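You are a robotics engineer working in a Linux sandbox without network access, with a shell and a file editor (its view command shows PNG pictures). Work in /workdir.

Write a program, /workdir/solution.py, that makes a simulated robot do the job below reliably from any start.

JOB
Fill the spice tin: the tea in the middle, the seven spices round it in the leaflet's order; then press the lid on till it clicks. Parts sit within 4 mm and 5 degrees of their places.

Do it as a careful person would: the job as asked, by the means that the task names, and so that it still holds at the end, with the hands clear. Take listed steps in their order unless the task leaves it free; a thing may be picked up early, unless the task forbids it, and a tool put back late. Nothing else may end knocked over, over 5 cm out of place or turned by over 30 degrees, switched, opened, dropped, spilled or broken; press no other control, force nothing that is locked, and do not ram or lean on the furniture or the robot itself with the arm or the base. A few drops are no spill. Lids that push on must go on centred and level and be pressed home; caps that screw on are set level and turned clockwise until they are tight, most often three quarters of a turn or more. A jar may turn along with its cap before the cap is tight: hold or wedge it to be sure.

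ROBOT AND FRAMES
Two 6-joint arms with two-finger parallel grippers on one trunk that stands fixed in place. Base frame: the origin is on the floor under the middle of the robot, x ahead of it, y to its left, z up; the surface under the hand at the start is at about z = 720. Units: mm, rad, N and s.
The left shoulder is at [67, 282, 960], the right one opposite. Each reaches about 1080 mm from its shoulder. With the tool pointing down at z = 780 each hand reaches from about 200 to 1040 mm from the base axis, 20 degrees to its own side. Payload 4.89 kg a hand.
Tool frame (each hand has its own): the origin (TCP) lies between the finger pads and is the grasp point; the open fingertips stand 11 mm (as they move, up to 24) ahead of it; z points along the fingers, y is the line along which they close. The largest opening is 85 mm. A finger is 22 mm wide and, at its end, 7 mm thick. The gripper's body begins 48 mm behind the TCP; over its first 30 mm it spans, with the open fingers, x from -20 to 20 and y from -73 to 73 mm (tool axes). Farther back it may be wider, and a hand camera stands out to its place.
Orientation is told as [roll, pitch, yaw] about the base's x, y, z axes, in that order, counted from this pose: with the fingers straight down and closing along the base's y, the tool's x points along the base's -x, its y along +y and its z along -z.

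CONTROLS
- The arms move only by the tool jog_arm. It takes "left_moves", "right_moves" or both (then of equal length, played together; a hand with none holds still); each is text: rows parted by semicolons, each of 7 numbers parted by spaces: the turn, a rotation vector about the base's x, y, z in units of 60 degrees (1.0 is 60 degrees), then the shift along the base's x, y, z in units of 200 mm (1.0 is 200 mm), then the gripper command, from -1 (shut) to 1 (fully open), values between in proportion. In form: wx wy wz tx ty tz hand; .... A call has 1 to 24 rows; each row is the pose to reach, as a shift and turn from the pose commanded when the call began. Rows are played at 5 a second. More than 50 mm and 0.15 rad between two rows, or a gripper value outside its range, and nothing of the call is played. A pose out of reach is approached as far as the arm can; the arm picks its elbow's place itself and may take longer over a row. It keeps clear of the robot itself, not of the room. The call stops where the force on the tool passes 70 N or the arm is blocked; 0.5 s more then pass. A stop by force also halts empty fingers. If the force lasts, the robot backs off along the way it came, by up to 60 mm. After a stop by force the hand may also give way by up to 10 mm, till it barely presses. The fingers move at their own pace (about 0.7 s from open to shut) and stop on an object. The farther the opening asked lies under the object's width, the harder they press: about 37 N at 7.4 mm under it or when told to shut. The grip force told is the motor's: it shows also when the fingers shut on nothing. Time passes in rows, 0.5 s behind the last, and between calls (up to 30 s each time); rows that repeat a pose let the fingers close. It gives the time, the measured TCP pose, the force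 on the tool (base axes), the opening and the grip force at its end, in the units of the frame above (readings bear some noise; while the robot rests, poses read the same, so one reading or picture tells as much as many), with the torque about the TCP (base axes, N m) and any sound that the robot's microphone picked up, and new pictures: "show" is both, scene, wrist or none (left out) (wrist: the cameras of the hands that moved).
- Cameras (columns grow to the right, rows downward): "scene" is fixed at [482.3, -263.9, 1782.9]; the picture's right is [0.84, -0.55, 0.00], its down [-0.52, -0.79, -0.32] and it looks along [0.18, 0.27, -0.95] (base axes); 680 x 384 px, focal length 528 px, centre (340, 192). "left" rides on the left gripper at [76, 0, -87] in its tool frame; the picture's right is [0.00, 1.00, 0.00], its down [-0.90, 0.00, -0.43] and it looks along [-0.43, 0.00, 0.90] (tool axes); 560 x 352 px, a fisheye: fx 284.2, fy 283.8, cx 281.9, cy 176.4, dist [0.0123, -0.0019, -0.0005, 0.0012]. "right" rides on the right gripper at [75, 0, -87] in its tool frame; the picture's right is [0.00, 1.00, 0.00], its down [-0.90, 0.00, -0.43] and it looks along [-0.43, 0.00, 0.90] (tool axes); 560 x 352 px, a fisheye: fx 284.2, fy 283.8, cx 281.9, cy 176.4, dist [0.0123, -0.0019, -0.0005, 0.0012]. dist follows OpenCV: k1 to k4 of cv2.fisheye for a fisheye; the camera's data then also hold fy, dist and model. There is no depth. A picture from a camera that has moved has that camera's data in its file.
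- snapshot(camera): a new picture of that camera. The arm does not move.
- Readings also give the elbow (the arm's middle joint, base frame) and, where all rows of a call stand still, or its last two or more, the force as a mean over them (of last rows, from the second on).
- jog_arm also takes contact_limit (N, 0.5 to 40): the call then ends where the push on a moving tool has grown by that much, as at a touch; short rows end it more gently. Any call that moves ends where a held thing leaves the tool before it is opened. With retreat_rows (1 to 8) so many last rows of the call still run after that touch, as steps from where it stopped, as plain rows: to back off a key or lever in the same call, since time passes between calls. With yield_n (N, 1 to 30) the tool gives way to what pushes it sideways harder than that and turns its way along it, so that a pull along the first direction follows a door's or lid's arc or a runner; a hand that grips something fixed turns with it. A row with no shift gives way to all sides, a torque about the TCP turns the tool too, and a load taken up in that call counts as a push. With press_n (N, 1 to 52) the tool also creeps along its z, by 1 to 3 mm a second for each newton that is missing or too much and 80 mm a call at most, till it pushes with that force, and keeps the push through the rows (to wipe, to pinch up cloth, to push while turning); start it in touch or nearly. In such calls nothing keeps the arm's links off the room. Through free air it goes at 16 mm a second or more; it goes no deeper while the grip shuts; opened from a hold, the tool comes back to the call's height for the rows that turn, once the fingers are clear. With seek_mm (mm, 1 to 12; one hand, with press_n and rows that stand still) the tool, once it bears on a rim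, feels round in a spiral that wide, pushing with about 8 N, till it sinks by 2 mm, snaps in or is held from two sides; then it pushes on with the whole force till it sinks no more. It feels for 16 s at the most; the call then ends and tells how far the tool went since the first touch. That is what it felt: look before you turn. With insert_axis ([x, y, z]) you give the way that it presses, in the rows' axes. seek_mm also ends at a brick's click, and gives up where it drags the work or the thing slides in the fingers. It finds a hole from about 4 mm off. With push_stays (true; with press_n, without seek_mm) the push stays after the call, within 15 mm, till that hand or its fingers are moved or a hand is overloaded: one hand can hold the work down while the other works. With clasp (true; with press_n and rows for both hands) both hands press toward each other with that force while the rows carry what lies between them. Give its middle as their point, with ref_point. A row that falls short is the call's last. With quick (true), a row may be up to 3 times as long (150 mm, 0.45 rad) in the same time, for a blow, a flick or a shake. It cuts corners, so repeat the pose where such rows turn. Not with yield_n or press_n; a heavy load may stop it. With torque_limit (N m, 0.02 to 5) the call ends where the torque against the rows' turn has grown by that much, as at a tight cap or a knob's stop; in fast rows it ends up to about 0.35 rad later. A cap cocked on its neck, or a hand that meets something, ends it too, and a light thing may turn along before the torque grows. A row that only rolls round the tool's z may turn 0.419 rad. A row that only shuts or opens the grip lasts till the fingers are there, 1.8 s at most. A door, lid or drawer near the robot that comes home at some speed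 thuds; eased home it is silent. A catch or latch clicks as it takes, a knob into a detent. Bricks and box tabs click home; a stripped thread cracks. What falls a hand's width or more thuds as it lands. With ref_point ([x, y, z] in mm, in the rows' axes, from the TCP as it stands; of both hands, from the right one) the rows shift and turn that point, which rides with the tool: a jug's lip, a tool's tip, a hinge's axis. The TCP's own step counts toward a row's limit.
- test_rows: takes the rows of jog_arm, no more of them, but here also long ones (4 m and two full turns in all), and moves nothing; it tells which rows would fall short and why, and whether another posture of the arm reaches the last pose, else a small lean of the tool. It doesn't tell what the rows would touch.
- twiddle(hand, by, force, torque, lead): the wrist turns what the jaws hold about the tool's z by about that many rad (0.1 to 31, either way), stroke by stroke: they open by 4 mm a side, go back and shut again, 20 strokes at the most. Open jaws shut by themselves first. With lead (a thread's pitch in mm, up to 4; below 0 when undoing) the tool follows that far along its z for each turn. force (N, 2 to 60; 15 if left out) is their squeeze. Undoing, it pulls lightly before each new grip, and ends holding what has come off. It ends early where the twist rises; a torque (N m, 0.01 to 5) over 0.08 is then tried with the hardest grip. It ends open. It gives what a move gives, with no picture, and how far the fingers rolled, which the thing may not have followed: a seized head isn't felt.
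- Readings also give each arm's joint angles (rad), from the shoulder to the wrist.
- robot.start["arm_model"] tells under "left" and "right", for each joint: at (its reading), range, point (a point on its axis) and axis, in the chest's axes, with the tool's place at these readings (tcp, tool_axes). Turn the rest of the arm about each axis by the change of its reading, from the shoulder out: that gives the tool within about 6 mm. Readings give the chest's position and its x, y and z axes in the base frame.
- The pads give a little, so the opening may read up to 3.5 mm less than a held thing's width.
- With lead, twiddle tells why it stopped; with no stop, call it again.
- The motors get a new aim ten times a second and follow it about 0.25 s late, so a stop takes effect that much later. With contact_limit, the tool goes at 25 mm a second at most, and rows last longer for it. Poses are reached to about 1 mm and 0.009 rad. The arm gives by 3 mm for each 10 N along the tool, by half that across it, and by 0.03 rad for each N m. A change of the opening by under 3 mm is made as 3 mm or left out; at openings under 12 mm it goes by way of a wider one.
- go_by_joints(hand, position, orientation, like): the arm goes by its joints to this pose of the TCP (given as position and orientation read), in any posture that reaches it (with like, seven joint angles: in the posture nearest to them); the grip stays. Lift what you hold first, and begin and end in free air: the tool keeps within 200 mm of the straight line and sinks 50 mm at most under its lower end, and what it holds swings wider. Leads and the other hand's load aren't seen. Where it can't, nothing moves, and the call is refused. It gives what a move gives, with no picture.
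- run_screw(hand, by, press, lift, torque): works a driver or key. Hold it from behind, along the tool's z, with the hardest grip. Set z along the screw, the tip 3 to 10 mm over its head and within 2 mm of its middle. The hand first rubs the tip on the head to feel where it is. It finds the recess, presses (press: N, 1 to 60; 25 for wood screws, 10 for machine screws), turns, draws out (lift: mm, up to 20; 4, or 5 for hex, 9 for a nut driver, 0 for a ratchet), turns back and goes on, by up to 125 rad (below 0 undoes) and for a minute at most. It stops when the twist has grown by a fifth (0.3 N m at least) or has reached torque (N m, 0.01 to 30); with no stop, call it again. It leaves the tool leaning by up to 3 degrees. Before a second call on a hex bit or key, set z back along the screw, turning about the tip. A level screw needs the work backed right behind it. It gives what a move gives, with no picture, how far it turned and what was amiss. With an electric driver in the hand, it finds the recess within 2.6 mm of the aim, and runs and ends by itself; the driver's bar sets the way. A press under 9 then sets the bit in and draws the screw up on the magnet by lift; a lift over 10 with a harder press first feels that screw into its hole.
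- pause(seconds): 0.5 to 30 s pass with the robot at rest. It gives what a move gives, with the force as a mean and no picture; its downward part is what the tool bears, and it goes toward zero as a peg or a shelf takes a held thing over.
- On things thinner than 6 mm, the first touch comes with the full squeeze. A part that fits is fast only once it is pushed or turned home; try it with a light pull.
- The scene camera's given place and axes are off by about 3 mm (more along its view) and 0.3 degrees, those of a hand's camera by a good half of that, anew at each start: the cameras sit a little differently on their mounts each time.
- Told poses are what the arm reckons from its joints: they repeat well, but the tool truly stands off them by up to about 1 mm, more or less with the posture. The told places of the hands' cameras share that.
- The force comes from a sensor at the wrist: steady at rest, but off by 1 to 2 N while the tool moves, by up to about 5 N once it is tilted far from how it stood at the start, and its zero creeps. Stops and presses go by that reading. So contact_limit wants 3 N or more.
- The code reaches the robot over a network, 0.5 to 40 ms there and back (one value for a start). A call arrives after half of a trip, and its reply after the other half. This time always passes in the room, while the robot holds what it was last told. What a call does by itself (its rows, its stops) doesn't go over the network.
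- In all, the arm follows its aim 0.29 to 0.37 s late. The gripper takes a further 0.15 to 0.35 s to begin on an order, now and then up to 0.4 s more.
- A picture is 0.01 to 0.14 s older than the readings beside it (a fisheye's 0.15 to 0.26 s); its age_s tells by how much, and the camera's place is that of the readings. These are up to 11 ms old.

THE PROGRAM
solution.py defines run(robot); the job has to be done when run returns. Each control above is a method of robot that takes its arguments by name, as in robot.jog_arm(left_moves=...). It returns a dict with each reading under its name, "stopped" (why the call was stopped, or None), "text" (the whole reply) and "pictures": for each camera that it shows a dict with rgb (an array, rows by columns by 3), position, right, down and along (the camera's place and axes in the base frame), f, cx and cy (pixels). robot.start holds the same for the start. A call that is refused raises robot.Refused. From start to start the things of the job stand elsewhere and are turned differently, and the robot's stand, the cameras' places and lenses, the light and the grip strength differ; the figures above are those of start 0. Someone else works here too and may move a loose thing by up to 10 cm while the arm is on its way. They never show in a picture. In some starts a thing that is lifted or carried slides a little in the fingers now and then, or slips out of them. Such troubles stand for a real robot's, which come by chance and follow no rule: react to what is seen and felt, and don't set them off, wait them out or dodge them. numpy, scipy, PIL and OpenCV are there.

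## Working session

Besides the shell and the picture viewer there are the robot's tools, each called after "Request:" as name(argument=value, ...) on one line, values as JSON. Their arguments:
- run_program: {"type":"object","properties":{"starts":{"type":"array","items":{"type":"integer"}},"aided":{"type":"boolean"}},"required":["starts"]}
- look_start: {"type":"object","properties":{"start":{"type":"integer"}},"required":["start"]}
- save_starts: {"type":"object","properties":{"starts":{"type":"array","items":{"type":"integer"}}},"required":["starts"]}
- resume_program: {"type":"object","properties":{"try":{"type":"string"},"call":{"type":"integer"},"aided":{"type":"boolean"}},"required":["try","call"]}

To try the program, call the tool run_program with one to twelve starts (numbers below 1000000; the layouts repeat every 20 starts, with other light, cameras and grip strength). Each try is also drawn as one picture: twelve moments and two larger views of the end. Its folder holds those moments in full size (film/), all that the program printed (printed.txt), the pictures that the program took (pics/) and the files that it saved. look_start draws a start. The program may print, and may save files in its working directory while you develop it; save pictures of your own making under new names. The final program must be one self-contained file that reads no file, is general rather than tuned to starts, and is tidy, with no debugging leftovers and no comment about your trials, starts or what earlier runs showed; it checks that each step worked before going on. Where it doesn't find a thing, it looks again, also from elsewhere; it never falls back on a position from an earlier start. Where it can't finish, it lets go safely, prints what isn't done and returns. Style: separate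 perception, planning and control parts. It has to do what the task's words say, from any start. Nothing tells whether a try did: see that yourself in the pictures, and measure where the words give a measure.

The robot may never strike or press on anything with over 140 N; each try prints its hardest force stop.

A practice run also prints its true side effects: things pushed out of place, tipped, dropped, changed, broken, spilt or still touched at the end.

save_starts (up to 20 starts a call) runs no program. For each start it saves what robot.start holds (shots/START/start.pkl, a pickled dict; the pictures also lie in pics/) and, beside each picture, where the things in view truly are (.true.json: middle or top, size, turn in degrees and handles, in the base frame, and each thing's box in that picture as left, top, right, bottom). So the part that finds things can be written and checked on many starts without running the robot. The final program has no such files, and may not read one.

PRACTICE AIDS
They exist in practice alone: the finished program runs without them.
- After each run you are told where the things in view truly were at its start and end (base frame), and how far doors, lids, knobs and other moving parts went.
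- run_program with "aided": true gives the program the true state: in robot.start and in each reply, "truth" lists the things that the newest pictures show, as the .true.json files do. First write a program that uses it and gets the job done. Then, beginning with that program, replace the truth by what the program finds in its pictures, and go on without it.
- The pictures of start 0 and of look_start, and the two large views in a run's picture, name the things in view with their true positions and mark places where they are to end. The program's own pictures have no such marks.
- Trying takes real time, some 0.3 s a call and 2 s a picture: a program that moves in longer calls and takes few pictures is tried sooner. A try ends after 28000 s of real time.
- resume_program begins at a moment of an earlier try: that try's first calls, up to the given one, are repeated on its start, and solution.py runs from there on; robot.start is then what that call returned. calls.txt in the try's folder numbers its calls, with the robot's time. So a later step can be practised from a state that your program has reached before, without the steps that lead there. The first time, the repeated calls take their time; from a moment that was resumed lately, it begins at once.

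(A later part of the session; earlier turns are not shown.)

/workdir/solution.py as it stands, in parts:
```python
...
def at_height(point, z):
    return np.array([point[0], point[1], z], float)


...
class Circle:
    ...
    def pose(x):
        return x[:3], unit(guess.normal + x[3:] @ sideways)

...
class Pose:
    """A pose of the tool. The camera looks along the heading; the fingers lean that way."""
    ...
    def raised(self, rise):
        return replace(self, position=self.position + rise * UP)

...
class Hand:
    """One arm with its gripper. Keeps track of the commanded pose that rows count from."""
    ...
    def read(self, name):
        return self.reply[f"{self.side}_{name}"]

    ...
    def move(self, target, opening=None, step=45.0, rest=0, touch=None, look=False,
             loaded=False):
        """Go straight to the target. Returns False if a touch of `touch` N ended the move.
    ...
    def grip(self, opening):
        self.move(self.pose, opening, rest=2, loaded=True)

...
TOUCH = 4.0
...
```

Request:
run_program(starts=[0,7])

```text
start 0: the program ran to its end; ended at 272 s after 133 calls; force stops 0; side effects: none; picture: runs/018_start0/film.png
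truly, at the start (base frame, mm): spice tin middle [728.0, 16.0, 743.0], turned 137.0 degrees; turmeric pot middle [493.0, 192.0, 745.0], turned -46.0 degrees; cardamom pot middle [587.0, 94.0, 745.0], turned 4.0 degrees; saffron pot middle [506.0, 63.0, 745.0], turned 54.0 degrees; ginger pot middle [412.0, 161.0, 745.0], turned 104.0 degrees; pepper pot middle [459.0, 112.0, 745.0], turned 154.0 degrees; rose petal pot middle [446.0, 241.0, 745.0], turned -156.0 degrees; cinnamon pot middle [540.0, 143.0, 745.0], turned -106.0 degrees; tea leaf pot middle [787.0, -212.0, 745.0], turned -48.0 degrees; window lid middle [899.0, -300.0, 744.0], turned -38.0 degrees; mug middle [588.0, 351.0, 844.0], turned -69.0 degrees; mug middle [642.0, 395.0, 844.0], turned -83.0 degrees; paper napkin middle [514.0, 441.0, 812.0], its own corners [[417.0, 441.0, 837.0], [512.0, 343.0, 834.0], [618.0, 449.0, 808.0], [521.0, 545.0, 808.0]], 100% lying open; paper napkin middle [513.0, 442.0, 810.0], its own corners [[417.0, 441.0, 835.0], [511.0, 343.0, 832.0], [617.0, 450.0, 807.0], [521.0, 546.0, 807.0]], 98% lying open; paper napkin middle [514.0, 441.0, 809.0], its own corners [[417.0, 440.0, 833.0], [511.0, 343.0, 831.0], [618.0, 449.0, 806.0], [521.0, 545.0, 806.0]], 100% lying open; paper napkin middle [513.0, 442.0, 808.0], its own corners [[416.0, 440.0, 832.0], [511.0, 343.0, 829.0], [617.0, 450.0, 805.0], [520.0, 546.0, 805.0]], 97% lying open
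truly, at the end (base frame, mm): spice tin middle [728.0, 16.0, 743.0], turned 137.0 degrees; turmeric pot middle [685.0, -21.0, 743.0], turned -45.0 degrees; cardamom pot middle [730.0, -41.0, 743.0], turned 48.0 degrees; saffron pot middle [773.0, -17.0, 743.0], turned -19.0 degrees; ginger pot middle [783.0, 32.0, 743.0], turned 79.0 degrees; pepper pot middle [751.0, 68.0, 743.0], turned 177.0 degrees; rose petal pot middle [702.0, 67.0, 743.0], turned -86.0 degrees; cinnamon pot middle [672.0, 28.0, 743.0], turned -154.0 degrees; tea leaf pot middle [728.0, 16.0, 743.0], turned -48.0 degrees; window lid middle [728.0, 16.0, 776.0], turned -38.0 degrees; spice tin leaflet middle [912.0, 164.0, 853.0], turned -49.0 degrees; spice tray middle [488.0, 140.0, 729.0], turned -46.0 degrees; mug middle [588.0, 351.0, 844.0], turned -69.0 degrees; mug middle [642.0, 395.0, 844.0], turned -83.0 degrees; lid tray middle [866.0, -274.0, 729.0], turned -38.0 degrees
5 -0.76  0.  ] 1.0 1.0 [731.1,-40.8,762.5] tin [728.5,16.2,766.5]
the cardamom is in
DBG pick turmeric [493.8,191.8,764.5] 1.0 1.0 [213. 160.  49.] head 41 lean 0.0 58.0
DBG hold turmeric [686.6,-21.1,819.7] [-0.6 -0.4  0.5] -0.4 0.2 0.94 0.66 46.8
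DBG tin [-0.5 -0.   0. ] 3 [0.6 0.5 0. ] [727.9,16.1,766.5]
DBG lower turmeric sink 14.5 short -0.7 head 41 [-0.   0.2 -0.7]
DBG seated turmeric [-0.18  0.27  0.  ] 1.0 1.0 [686.1,-21.1,762.5] tin [728.5,15.9,766.5]
the turmeric is in
DBG pick cinnamon [540.6,142.9,764.5] 1.0 1.0 [169.  99.  58.] head 41 lean 0.0 65.0
DBG hold cinnamon [673.1,26.4,819.8] [-0.3 -0.2  1.2] -0.2 -0.6 0.97 0.68 46.8
DBG tin [-0.3  0.7  0. ] 4 [0.3 0.2 0. ] [728.2,16.6,766.5]
DBG lower cinnamon sink 13.3 short -0.2 head -4 [-0.1  0.4 -0.2]
DBG seated cinnamon [-0.3   1.17  0.  ] 1.0 1.0 [672.9,27.2,762.5] tin [728.6,16.2,766.5]
the cinnamon is in
DBG pick rose [446.8,241.1,764.5] 1.0 1.0 [215. 133. 160.] head 41 lean 0.0 65.0
DBG hold rose [702.6,66.7,819.4] [-0.  -0.5  0.9] -0.4 0.0 1.0 0.69 46.8
DBG tin [0.  0.6 0. ] 7 [0.3 0.2 0. ] [728.6,16.7,766.5]
DBG lower rose sink 13.4 short -0.1 head 111 [ 0.  -0.1 -0.1]
DBG seated rose [0.7  0.45 0.  ] 1.0 1.0 [702.3,66.1,762.5] tin [728.4,16.1,766.5]
the rose is in
DBG pick pepper [459.1,112.1,764.5] 1.0 1.0 [43. 41. 40.] head 41 lean 0.0 65.0
DBG hold pepper [751.2,68.9,819.5] [-1.1 -0.1  1.2] -0.6 0.1 0.97 0.69 46.8
DBG tin [0.7 0.3 0. ] 8 [0.1 0.2 0. ] [729.0,16.4,766.5]
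DBG lower pepper sink 13.8 short -0.1 head 61 [-0.3 -0.1 -0.1]
DBG seated pepper [ 0.06 -0.03  0.  ] 1.0 1.0 [750.7,67.8,762.5] tin [728.5,16.1,766.5]
the pepper is in
DBG ring {'tea': [-0.0, 0.1], 'ginger': [0.2, 0.7], 'saffron': [-0.3, 0.7], 'cardamom': [0.2, -0.7], 'turmeric': [0.1, -0.1], 'cinnamon': [-0.3, 0.8], 'rose': [0.5, 0.3], 'pepper': [0.1, -0.0]}
DBG pick lid [899.8,-299.7,738.5] 1.0 0.84 [186. 157. 119.] head 41 lean 0.0 45.6
DBG hold lid [728.4,16.1,802.4] [-0.1 -0.3  0.4] -0.6 -0.1 0.93 0.55 27.3
DBG tin [-0.  -0.3  0. ] 6 [0.1 0.1 0. ] [728.5,15.8,766.5]
DBG lower lid sink 0.0 short 0.3 head 41 [-0.   0.2  0.3]
DBG heard snap
DBG lid [0.1  0.52 0.  ] 0.98 [728.6,16.3,769.5]
DBG press 2.0 3.5 [0.  0.3 0.1]
DBG press 4.0 7.4 [0.  0.4 0. ]
DBG press 6.0 11.0 [0.1 0.4 0. ]
DBG press 8.0 15.0 [0.1 0.4 0. ]
DBG press 10.0 18.7 [0.2 0.5 0. ]
DBG press 12.0 22.6 [0.3 0.5 0. ]
DBG press 14.0 25.9 [0.3 0.5 0. ]
DBG lid [0.13 0.45 0.  ] 0.99 [728.6,16.2,769.5]
done: the tin is filled and its lid has clicked home

start 7: the program ran to its end; ended at 283 s after 134 calls; force stops 0; side effects: none; picture: runs/018_start7/film.png
truly, at the start (base frame, mm): spice tin middle [850.0, -37.0, 743.0], turned -121.0 degrees; turmeric pot middle [653.0, 227.0, 745.0], turned -44.0 degrees; cardamom pot middle [751.0, 133.0, 745.0], turned 6.0 degrees; saffron pot middle [671.0, 99.0, 745.0], turned 56.0 degrees; ginger pot middle [573.0, 193.0, 745.0], turned 106.0 degrees; pepper pot middle [622.0, 146.0, 745.0], turned 156.0 degrees; rose petal pot middle [605.0, 274.0, 745.0], turned -154.0 degrees; cinnamon pot middle [702.0, 180.0, 745.0], turned -104.0 degrees; tea leaf pot middle [999.0, -174.0, 745.0], turned -61.0 degrees; window lid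 middle [1088.0, -285.0, 744.0], turned -51.0 degrees; mug middle [765.0, 386.0, 844.0], turned -69.0 degrees; paper napkin middle [691.0, 477.0, 812.0], its own corners [[594.0, 476.0, 837.0], [688.0, 378.0, 834.0], [794.0, 484.0, 808.0], [698.0, 580.0, 808.0]], 100% lying open; paper napkin middle [690.0, 477.0, 810.0], its own corners [[594.0, 476.0, 835.0], [688.0, 379.0, 832.0], [794.0, 485.0, 807.0], [697.0, 581.0, 807.0]], 98% lying open; paper napkin middle [691.0, 477.0, 809.0], its own corners [[594.0, 476.0, 833.0], [688.0, 378.0, 831.0], [794.0, 485.0, 806.0], [698.0, 581.0, 806.0]], 100% lying open; paper napkin middle [690.0, 477.0, 808.0], its own corners [[593.0, 476.0, 832.0], [688.0, 378.0, 829.0], [794.0, 485.0, 805.0], [697.0, 581.0, 805.0]], 97% lying open; mug middle [819.0, 430.0, 844.0], turned -83.0 degrees
truly, at the end (base frame, mm): spice tin middle [850.0, -37.0, 743.0], turned -121.0 degrees; turmeric pot middle [808.0, -75.0, 743.0], turned -38.0 degrees; cardamom pot middle [854.0, -93.0, 743.0], turned 51.0 degrees; saffron pot middle [897.0, -68.0, 743.0], turned -18.0 degrees; ginger pot middle [905.0, -20.0, 743.0], turned 81.0 degrees; pepper pot middle [872.0, 15.0, 743.0], turned -180.0 degrees; rose petal pot middle [823.0, 12.0, 743.0], turned -83.0 degrees; cinnamon pot middle [794.0, -28.0, 743.0], turned -150.0 degrees; tea leaf pot middle [850.0, -37.0, 743.0], turned -46.0 degrees; window lid middle [850.0, -37.0, 776.0], turned -26.0 degrees; spice tin leaflet middle [1082.0, 192.0, 853.0], turned -48.0 degrees; spice tray middle [650.0, 175.0, 729.0], turned -44.0 degrees; lid tray middle [1062.0, -252.0, 729.0], turned -51.0 degrees
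.0]
the cardamom is in
DBG pick turmeric [654.3,227.3,764.0] 1.0 1.0 [193. 144.  43.] head 42 lean 0.0 58.0
DBG hold turmeric [810.2,-75.3,818.8] [-0.5 -0.1  1.1] 0.4 0.1 1.0 0.7 46.8
DBG tin [-0.8 -0.2  0. ] 3 [0.1 0.3 0. ] [850.3,-37.5,766.0]
DBG lower turmeric sink 14.1 short -0.1 head 42 [-0.2  0.1 -0.1]
DBG seated turmeric [-0.56  0.56  0.  ] 1.0 1.0 [809.1,-75.1,762.0] tin [850.7,-37.2,766.0]
the turmeric is in
DBG pick cinnamon [703.3,180.0,764.0] 1.0 1.0 [169.  99.  58.] head 42 lean 0.0 65.0
DBG hold cinnamon [795.5,-28.0,818.6] [-0.8  0.2  1.2] 0.0 -0.2 1.0 0.71 46.8
DBG tin [-0.6  0.1  0. ] 4 [0.3 0.3 0. ] [850.1,-37.1,766.0]
DBG lower cinnamon sink 13.8 short 0.1 head -3 [ 0.1 -0.3  0.1]
DBG seated cinnamon [-0.43  0.67  0.  ] 1.0 1.0 [794.5,-28.2,762.0] tin [850.6,-37.2,766.0]
the cinnamon is in
DBG pick rose [605.6,274.7,764.0] 1.0 1.0 [188. 116. 139.] head 42 lean 0.0 65.0
DBG hold rose [822.7,12.0,819.2] [-0.2 -0.4  0.8] -0.1 0.5 1.0 0.7 46.8
DBG tin [0.3 0.3 0. ] 7 [0.2 0.2 0. ] [850.9,-36.9,766.0]
DBG lower rose sink 14.0 short 0.1 head 112 [ 0.2 -0.1  0.1]
DBG seated rose [ 0.87 -0.08  0.  ] 1.0 1.0 [823.5,11.6,762.0] tin [850.8,-37.1,766.0]
the rose is in
DBG pick pepper [623.5,146.3,764.0] 1.0 1.0 [37. 35. 34.] head 42 lean 7.5 65.0
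DBG hold pepper [872.5,15.9,818.9] [-0.5  0.   1. ] 0.0 0.1 1.0 0.71 46.8
DBG tin [0.2 0.1 0. ] 7 [0.1 0.2 0. ] [851.0,-36.9,766.0]
DBG lower pepper sink 15.2 short -0.2 head 62 [-0.5  0.1 -0.2]
DBG seated pepper [ 0.58 -0.44  0.  ] 1.0 1.0 [872.0,14.8,762.0] tin [850.7,-37.1,766.0]
the pepper is in
DBG ring {'tea': [0.2, -0.2], 'ginger': [0.4, 0.2], 'saffron': [-0.2, 1.3], 'cardamom': [0.3, 0.4], 'turmeric': [-0.2, 0.1], 'cinnamon': [-0.5, 0.2], 'rose': [0.6, -0.2], 'pepper': [0.5, -0.4]}
DBG pick lid [1089.8,-285.7,738.0] 1.0 0.86 [175. 154. 125.] head 17 lean 35.0 45.6
DBG hold lid [850.6,-37.4,801.9] [-0.  -0.1 -0.2] 0.0 0.0 0.84 0.67 28.1
DBG tin [ 0.3 -0.6  0. ] 5 [0.2 0.2 0. ] [851.0,-37.7,766.0]
DBG lower lid sink 0.0 short 0.8 head 42 [0.1 0.3 0.8]
DBG heard snap
DBG lid [0.61 0.73 0.  ] 0.99 [851.6,-37.0,769.0]
DBG press 2.0 4.1 [ 0.6  0.4 -0.4]
DBG press 4.0 7.4 [ 0.6  0.4 -0.5]
DBG press 6.0 10.9 [ 0.5  0.4 -0.5]
DBG press 8.0 14.2 [ 0.6  0.4 -0.5]
DBG press 10.0 17.7 [ 0.6  0.4 -0.5]
DBG press 12.0 20.9 [ 0.6  0.4 -0.5]
DBG press 14.0 24.4 [ 0.6  0.4 -0.5]
DBG press 16.0 27.7 [ 0.6  0.4 -0.5]
DBG lid [0.29 0.37 0.  ] 0.98 [851.3,-37.3,769.0]
done: the tin is filled and its lid has clicked home
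```

```bash
cd /workdir && tail -22 runs/018_start0/calls.txt | tr '\n' ';'; ls runs | tr '\n' ' '; head -1 runs/018_start0/printed.txt; grep -i -B3 -A8 snap runs/00[5-7]*/printed.txt | cut -c1-220 | head -40
```

```text
112 236.1 s jog_arm;113 238.8 s jog_arm;114 240.6 s jog_arm;115 242.3 s jog_arm;116 246.1 s jog_arm;117 247.4 s jog_arm;118 250.1 s jog_arm;119 251.8 s jog_arm;120 252.8 s jog_arm;121 254.3 s jog_arm;122 256.0 s jog_arm;123 258.6 s jog_arm;124 259.9 s jog_arm;125 261.1 s jog_arm;126 262.3 s jog_arm;127 263.6 s jog_arm;128 264.8 s jog_arm;129 266.1 s jog_arm;130 267.3 s jog_arm;131 269.2 s jog_arm;132 270.8 s jog_arm;133 272.3 s jog_arm;002_start1 003_start0 004_start0 005_start0 008_start16 008_start26 008_start7 009_start7 010_start0 010_start7 011_start0 011_start7 012_start0 013_start0 014_start0 015_start0 016_start0 016_start7 017_start0 018_start0 018_start7 DBG mount [-2.11 -0.84  1.14] [-0.02  0.37 -0.37] 764.48 0.098 28
[]
r 172.8 [728.6  16.2 792.6] at [729.0, 16.6, 801.3] [-0.002, 0.0, 0.782] F [-1.57, -0.17, 16.19] w 27.6 36.5  
[]
r 174.1 [728.6  16.2 791.1] at [728.6, 16.7, 800.2] [-0.002, 0.0, 0.782] F [-4.5, -2.5, 18.34] w 27.6 37.0  {'heard': 'snap'}
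['heard: snap']
r 175.3 [728.6  16.2 789.6] at [728.7, 16.7, 800.2] [-0.002, 0.0, 0.782] F [-4.36, -2.65, 19.69] w 27.6 36.4  
[]
r 176.6 [728.6  16.2 788.1] at [728.8, 16.8, 800.2] [-0.002, 0.0, 0.782] F [-5.44, -3.14, 23.34] w 27.6 36.5  
[]
r 177.8 [728.6  16.2 786.6] at [728.9, 16.8, 800.2] [-0.004, -0.002, 0.78] F [-6.1, -3.41, 25.36] w 27.6 36.6  
[]
r 179.1 [728.6  16.2 785.1] at [729.0, 16.8, 799.8] [-0.003, -0.005, 0.779] F [-5.16, -1.7, 27.96] w 27.6 36.2  
[]
```

View /workdir/runs/018_start0/film.png

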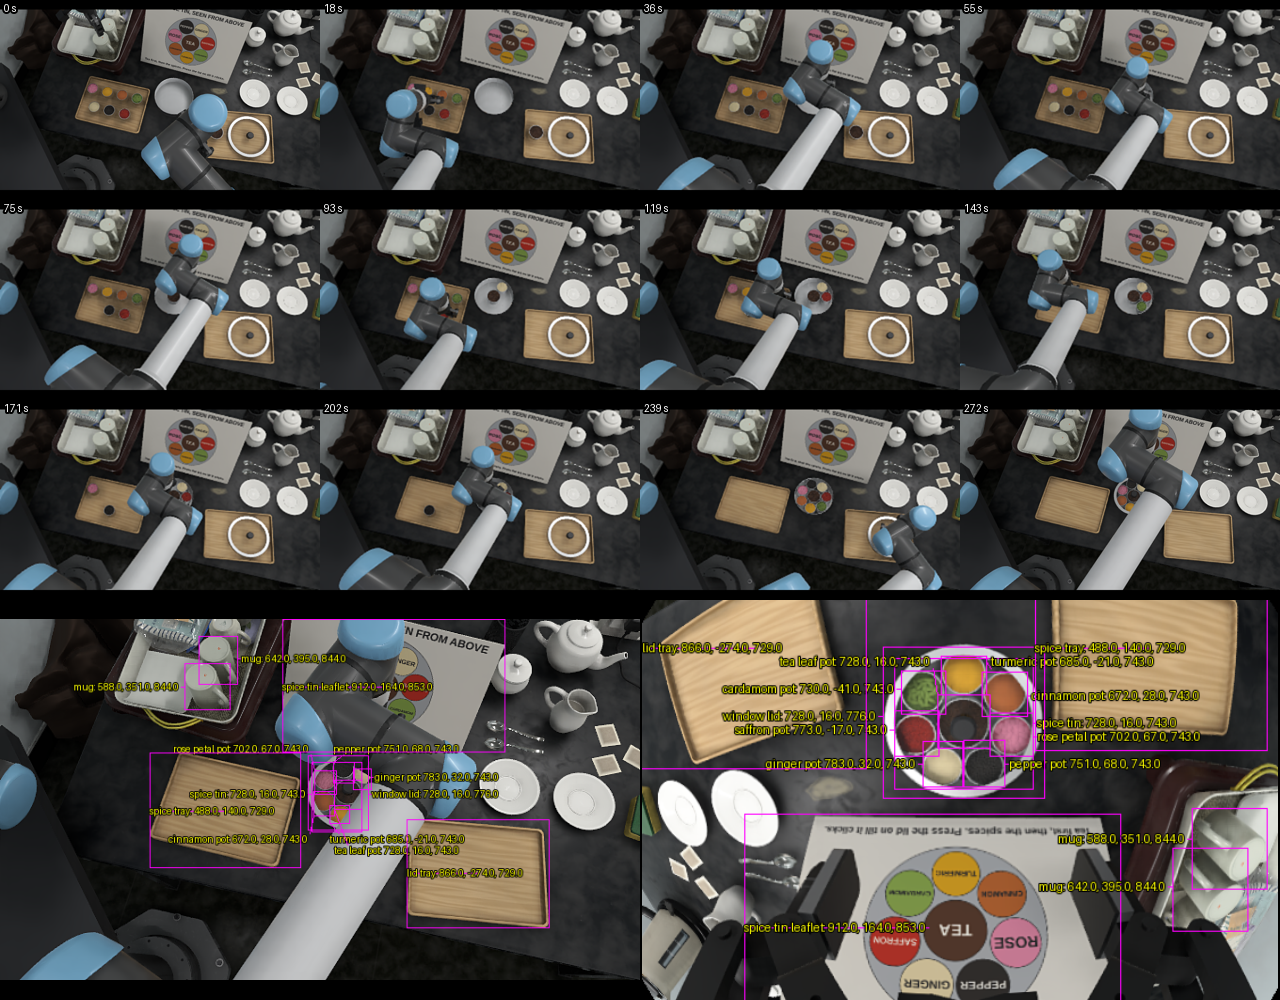

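```bash
cd /workdir && cat src/[0-9]_*.py > solution.py; cat >> solution.py <<'E'


def run(robot):
    hand = Hand(robot, "right")
    hand.command = 0
    def show(tag):
        lid = [t for t in hand.reply.get("truth") or [] if t["name"] == "window lid"]
        print(tag, hand.position, hand.read("ft_force"), hand.opening, hand.reply.get("heard"), hand.reply["stopped"] and hand.reply["stopped"][:50], lid and {k: v for k, v in lid[0].items() if k not in ("box", "name", "size")})
    p = hand.pose
    show("start")
    hand.move(p.raised(-34.4), step=4.0, touch=TOUCH, rest=1); show("lowered")
    hand.move(hand.pose, rest=1, look=True); show("wait")
    hand.grip(27.6 + 6); show("open")
    hand.move(hand.pose.raised(30), step=15, look=True); show("up")
    k = Pose(at_height(p.position, 769.5 + 25 + 24), p.heading)
    hand.move(k.raised(15), opening=0, rest=3)
    for d in (-2, 2, 8, 14, 20, 26, 30):
        hand.move(k.raised(-d), rest=2, loaded=True, step=3, look=d > 25); show(d)
    hand.move(k.raised(40), step=10, look=True); show("end")
E
```

```text
(no output)
```

Request:
resume_program(try="018_start0", call=117, aided=true)

```text
start 0: the program ran to its end; ended at 268 s after 13 calls; force stops 0; side effects: none; picture: runs/019_start0/film.png
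truly, at the start (base frame, mm): spice tin middle [728.0, 16.0, 743.0], turned 137.0 degrees; turmeric pot middle [493.0, 192.0, 745.0], turned -46.0 degrees; cardamom pot middle [587.0, 94.0, 745.0], turned 4.0 degrees; saffron pot middle [506.0, 63.0, 745.0], turned 54.0 degrees; ginger pot middle [412.0, 161.0, 745.0], turned 104.0 degrees; pepper pot middle [459.0, 112.0, 745.0], turned 154.0 degrees; rose petal pot middle [446.0, 241.0, 745.0], turned -156.0 degrees; cinnamon pot middle [540.0, 143.0, 745.0], turned -106.0 degrees; tea leaf pot middle [787.0, -212.0, 745.0], turned -48.0 degrees; window lid middle [899.0, -300.0, 744.0], turned -38.0 degrees; mug middle [588.0, 351.0, 844.0], turned -69.0 degrees; mug middle [642.0, 395.0, 844.0], turned -83.0 degrees; paper napkin middle [514.0, 441.0, 812.0], its own corners [[417.0, 441.0, 837.0], [512.0, 343.0, 834.0], [618.0, 449.0, 808.0], [521.0, 545.0, 808.0]], 100% lying open; paper napkin middle [513.0, 442.0, 810.0], its own corners [[417.0, 441.0, 835.0], [511.0, 343.0, 832.0], [617.0, 450.0, 807.0], [521.0, 546.0, 807.0]], 98% lying open; paper napkin middle [514.0, 441.0, 809.0], its own corners [[417.0, 440.0, 833.0], [511.0, 343.0, 831.0], [618.0, 449.0, 806.0], [521.0, 545.0, 806.0]], 100% lying open; paper napkin middle [513.0, 442.0, 808.0], its own corners [[416.0, 440.0, 832.0], [511.0, 343.0, 829.0], [617.0, 450.0, 805.0], [520.0, 546.0, 805.0]], 97% lying open
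truly, at the end (base frame, mm): spice tin middle [728.0, 17.0, 743.0], turned 137.0 degrees; turmeric pot middle [686.0, -20.0, 743.0], turned -45.0 degrees; cardamom pot middle [731.0, -41.0, 743.0], turned 48.0 degrees; saffron pot middle [774.0, -17.0, 743.0], turned -19.0 degrees; ginger pot middle [783.0, 32.0, 743.0], turned 79.0 degrees; pepper pot middle [751.0, 68.0, 743.0], turned 177.0 degrees; rose petal pot middle [703.0, 67.0, 743.0], turned -86.0 degrees; cinnamon pot middle [673.0, 28.0, 743.0], turned -154.0 degrees; tea leaf pot middle [728.0, 17.0, 743.0], turned -48.0 degrees; window lid middle [728.0, 16.0, 776.0], turned -38.0 degrees; spice tin leaflet middle [912.0, 164.0, 853.0], turned -49.0 degrees; spice tray middle [488.0, 140.0, 729.0], turned -46.0 degrees; lid tray middle [866.0, -274.0, 729.0], turned -38.0 degrees; mug middle [588.0, 351.0, 844.0], turned -69.0 degrees; saucer middle [1047.0, -163.0, 729.0], turned -45.0 degrees; mug middle [642.0, 395.0, 844.0], turned -83.0 degrees
start [728.1  16.3 835.3] [0.2, -0.6, -1.3] 27.3 None None {'centre': [727.0, 16.0, 809.0], 'yaw': -38.0, 'tilt': 0, 'foot_top_z': [790.0, 827.0]}
lowered [728.2  16.2 802.7] [0.0, -0.4, 0.7] 27.3 None stopped in row 10 (right hand): the force on the t {'centre': [727.0, 16.0, 776.0], 'yaw': -38.0, 'tilt': 0, 'foot_top_z': [757.0, 794.0]}
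wait [728.2  16.3 802.7] [0.1, -0.6, 0.4] 27.3 None None {'centre': [727.0, 16.0, 776.0], 'yaw': -38.0, 'tilt': 0, 'foot_top_z': [757.0, 794.0]}
DBG heard snap
open [728.2  16.3 802.7] [0.2, -0.7, 0.4] 33.5 snap None {'centre': [727.0, 16.0, 776.0], 'yaw': -38.0, 'tilt': 0, 'foot_top_z': [757.0, 794.0]}
up [728.1  16.1 832.2] [0.0, -0.1, -0.8] 33.5 None None {'centre': [727.0, 16.0, 776.0], 'yaw': -38.0, 'tilt': 0, 'foot_top_z': [757.0, 794.0]}
-2 [728.   16.5 820.6] [0.4, -0.4, 0.7] 0.0 None None {'centre': [727.0, 16.0, 776.0], 'yaw': -38.0, 'tilt': 0, 'foot_top_z': [757.0, 794.0]}
2 [728.4  16.5 818.5] [-1.0, -1.2, 3.8] 0.0 None None {'centre': [727.0, 16.0, 776.0], 'yaw': -38.0, 'tilt': 0, 'foot_top_z': [757.0, 794.0]}
8 [728.4  16.5 818.4] [-3.6, -2.9, 15.4] 0.0 None None {'centre': [727.0, 16.0, 776.0], 'yaw': -38.0, 'tilt': 0, 'foot_top_z': [757.0, 794.0]}
14 [728.5  16.6 818.3] [-6.4, -4.2, 27.0] 0.0 None None {'centre': [728.0, 16.0, 776.0], 'yaw': -38.0, 'tilt': 0, 'foot_top_z': [757.0, 794.0]}
20 [728.7  16.7 818.3] [-9.3, -5.7, 38.3] 0.0 None None {'centre': [728.0, 16.0, 776.0], 'yaw': -38.0, 'tilt': 0, 'foot_top_z': [757.0, 794.0]}
26 [728.8  16.7 818.2] [-10.1, -4.6, 49.4] 0.0 None None {'centre': [728.0, 16.0, 776.0], 'yaw': -38.0, 'tilt': 0, 'foot_top_z': [757.0, 794.0]}
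30 [728.9  16.7 818.1] [-12.0, -5.8, 56.6] 0.0 None None {'centre': [728.0, 16.0, 776.0], 'yaw': -38.0, 'tilt': 0, 'foot_top_z': [757.0, 794.0]}
end [728.2  16.2 858.7] [0.0, -0.5, 0.8] 0.0 None None {'centre': [728.0, 16.0, 776.0], 'yaw': -38.0, 'tilt': 0, 'foot_top_z': [757.0, 794.0]}
```

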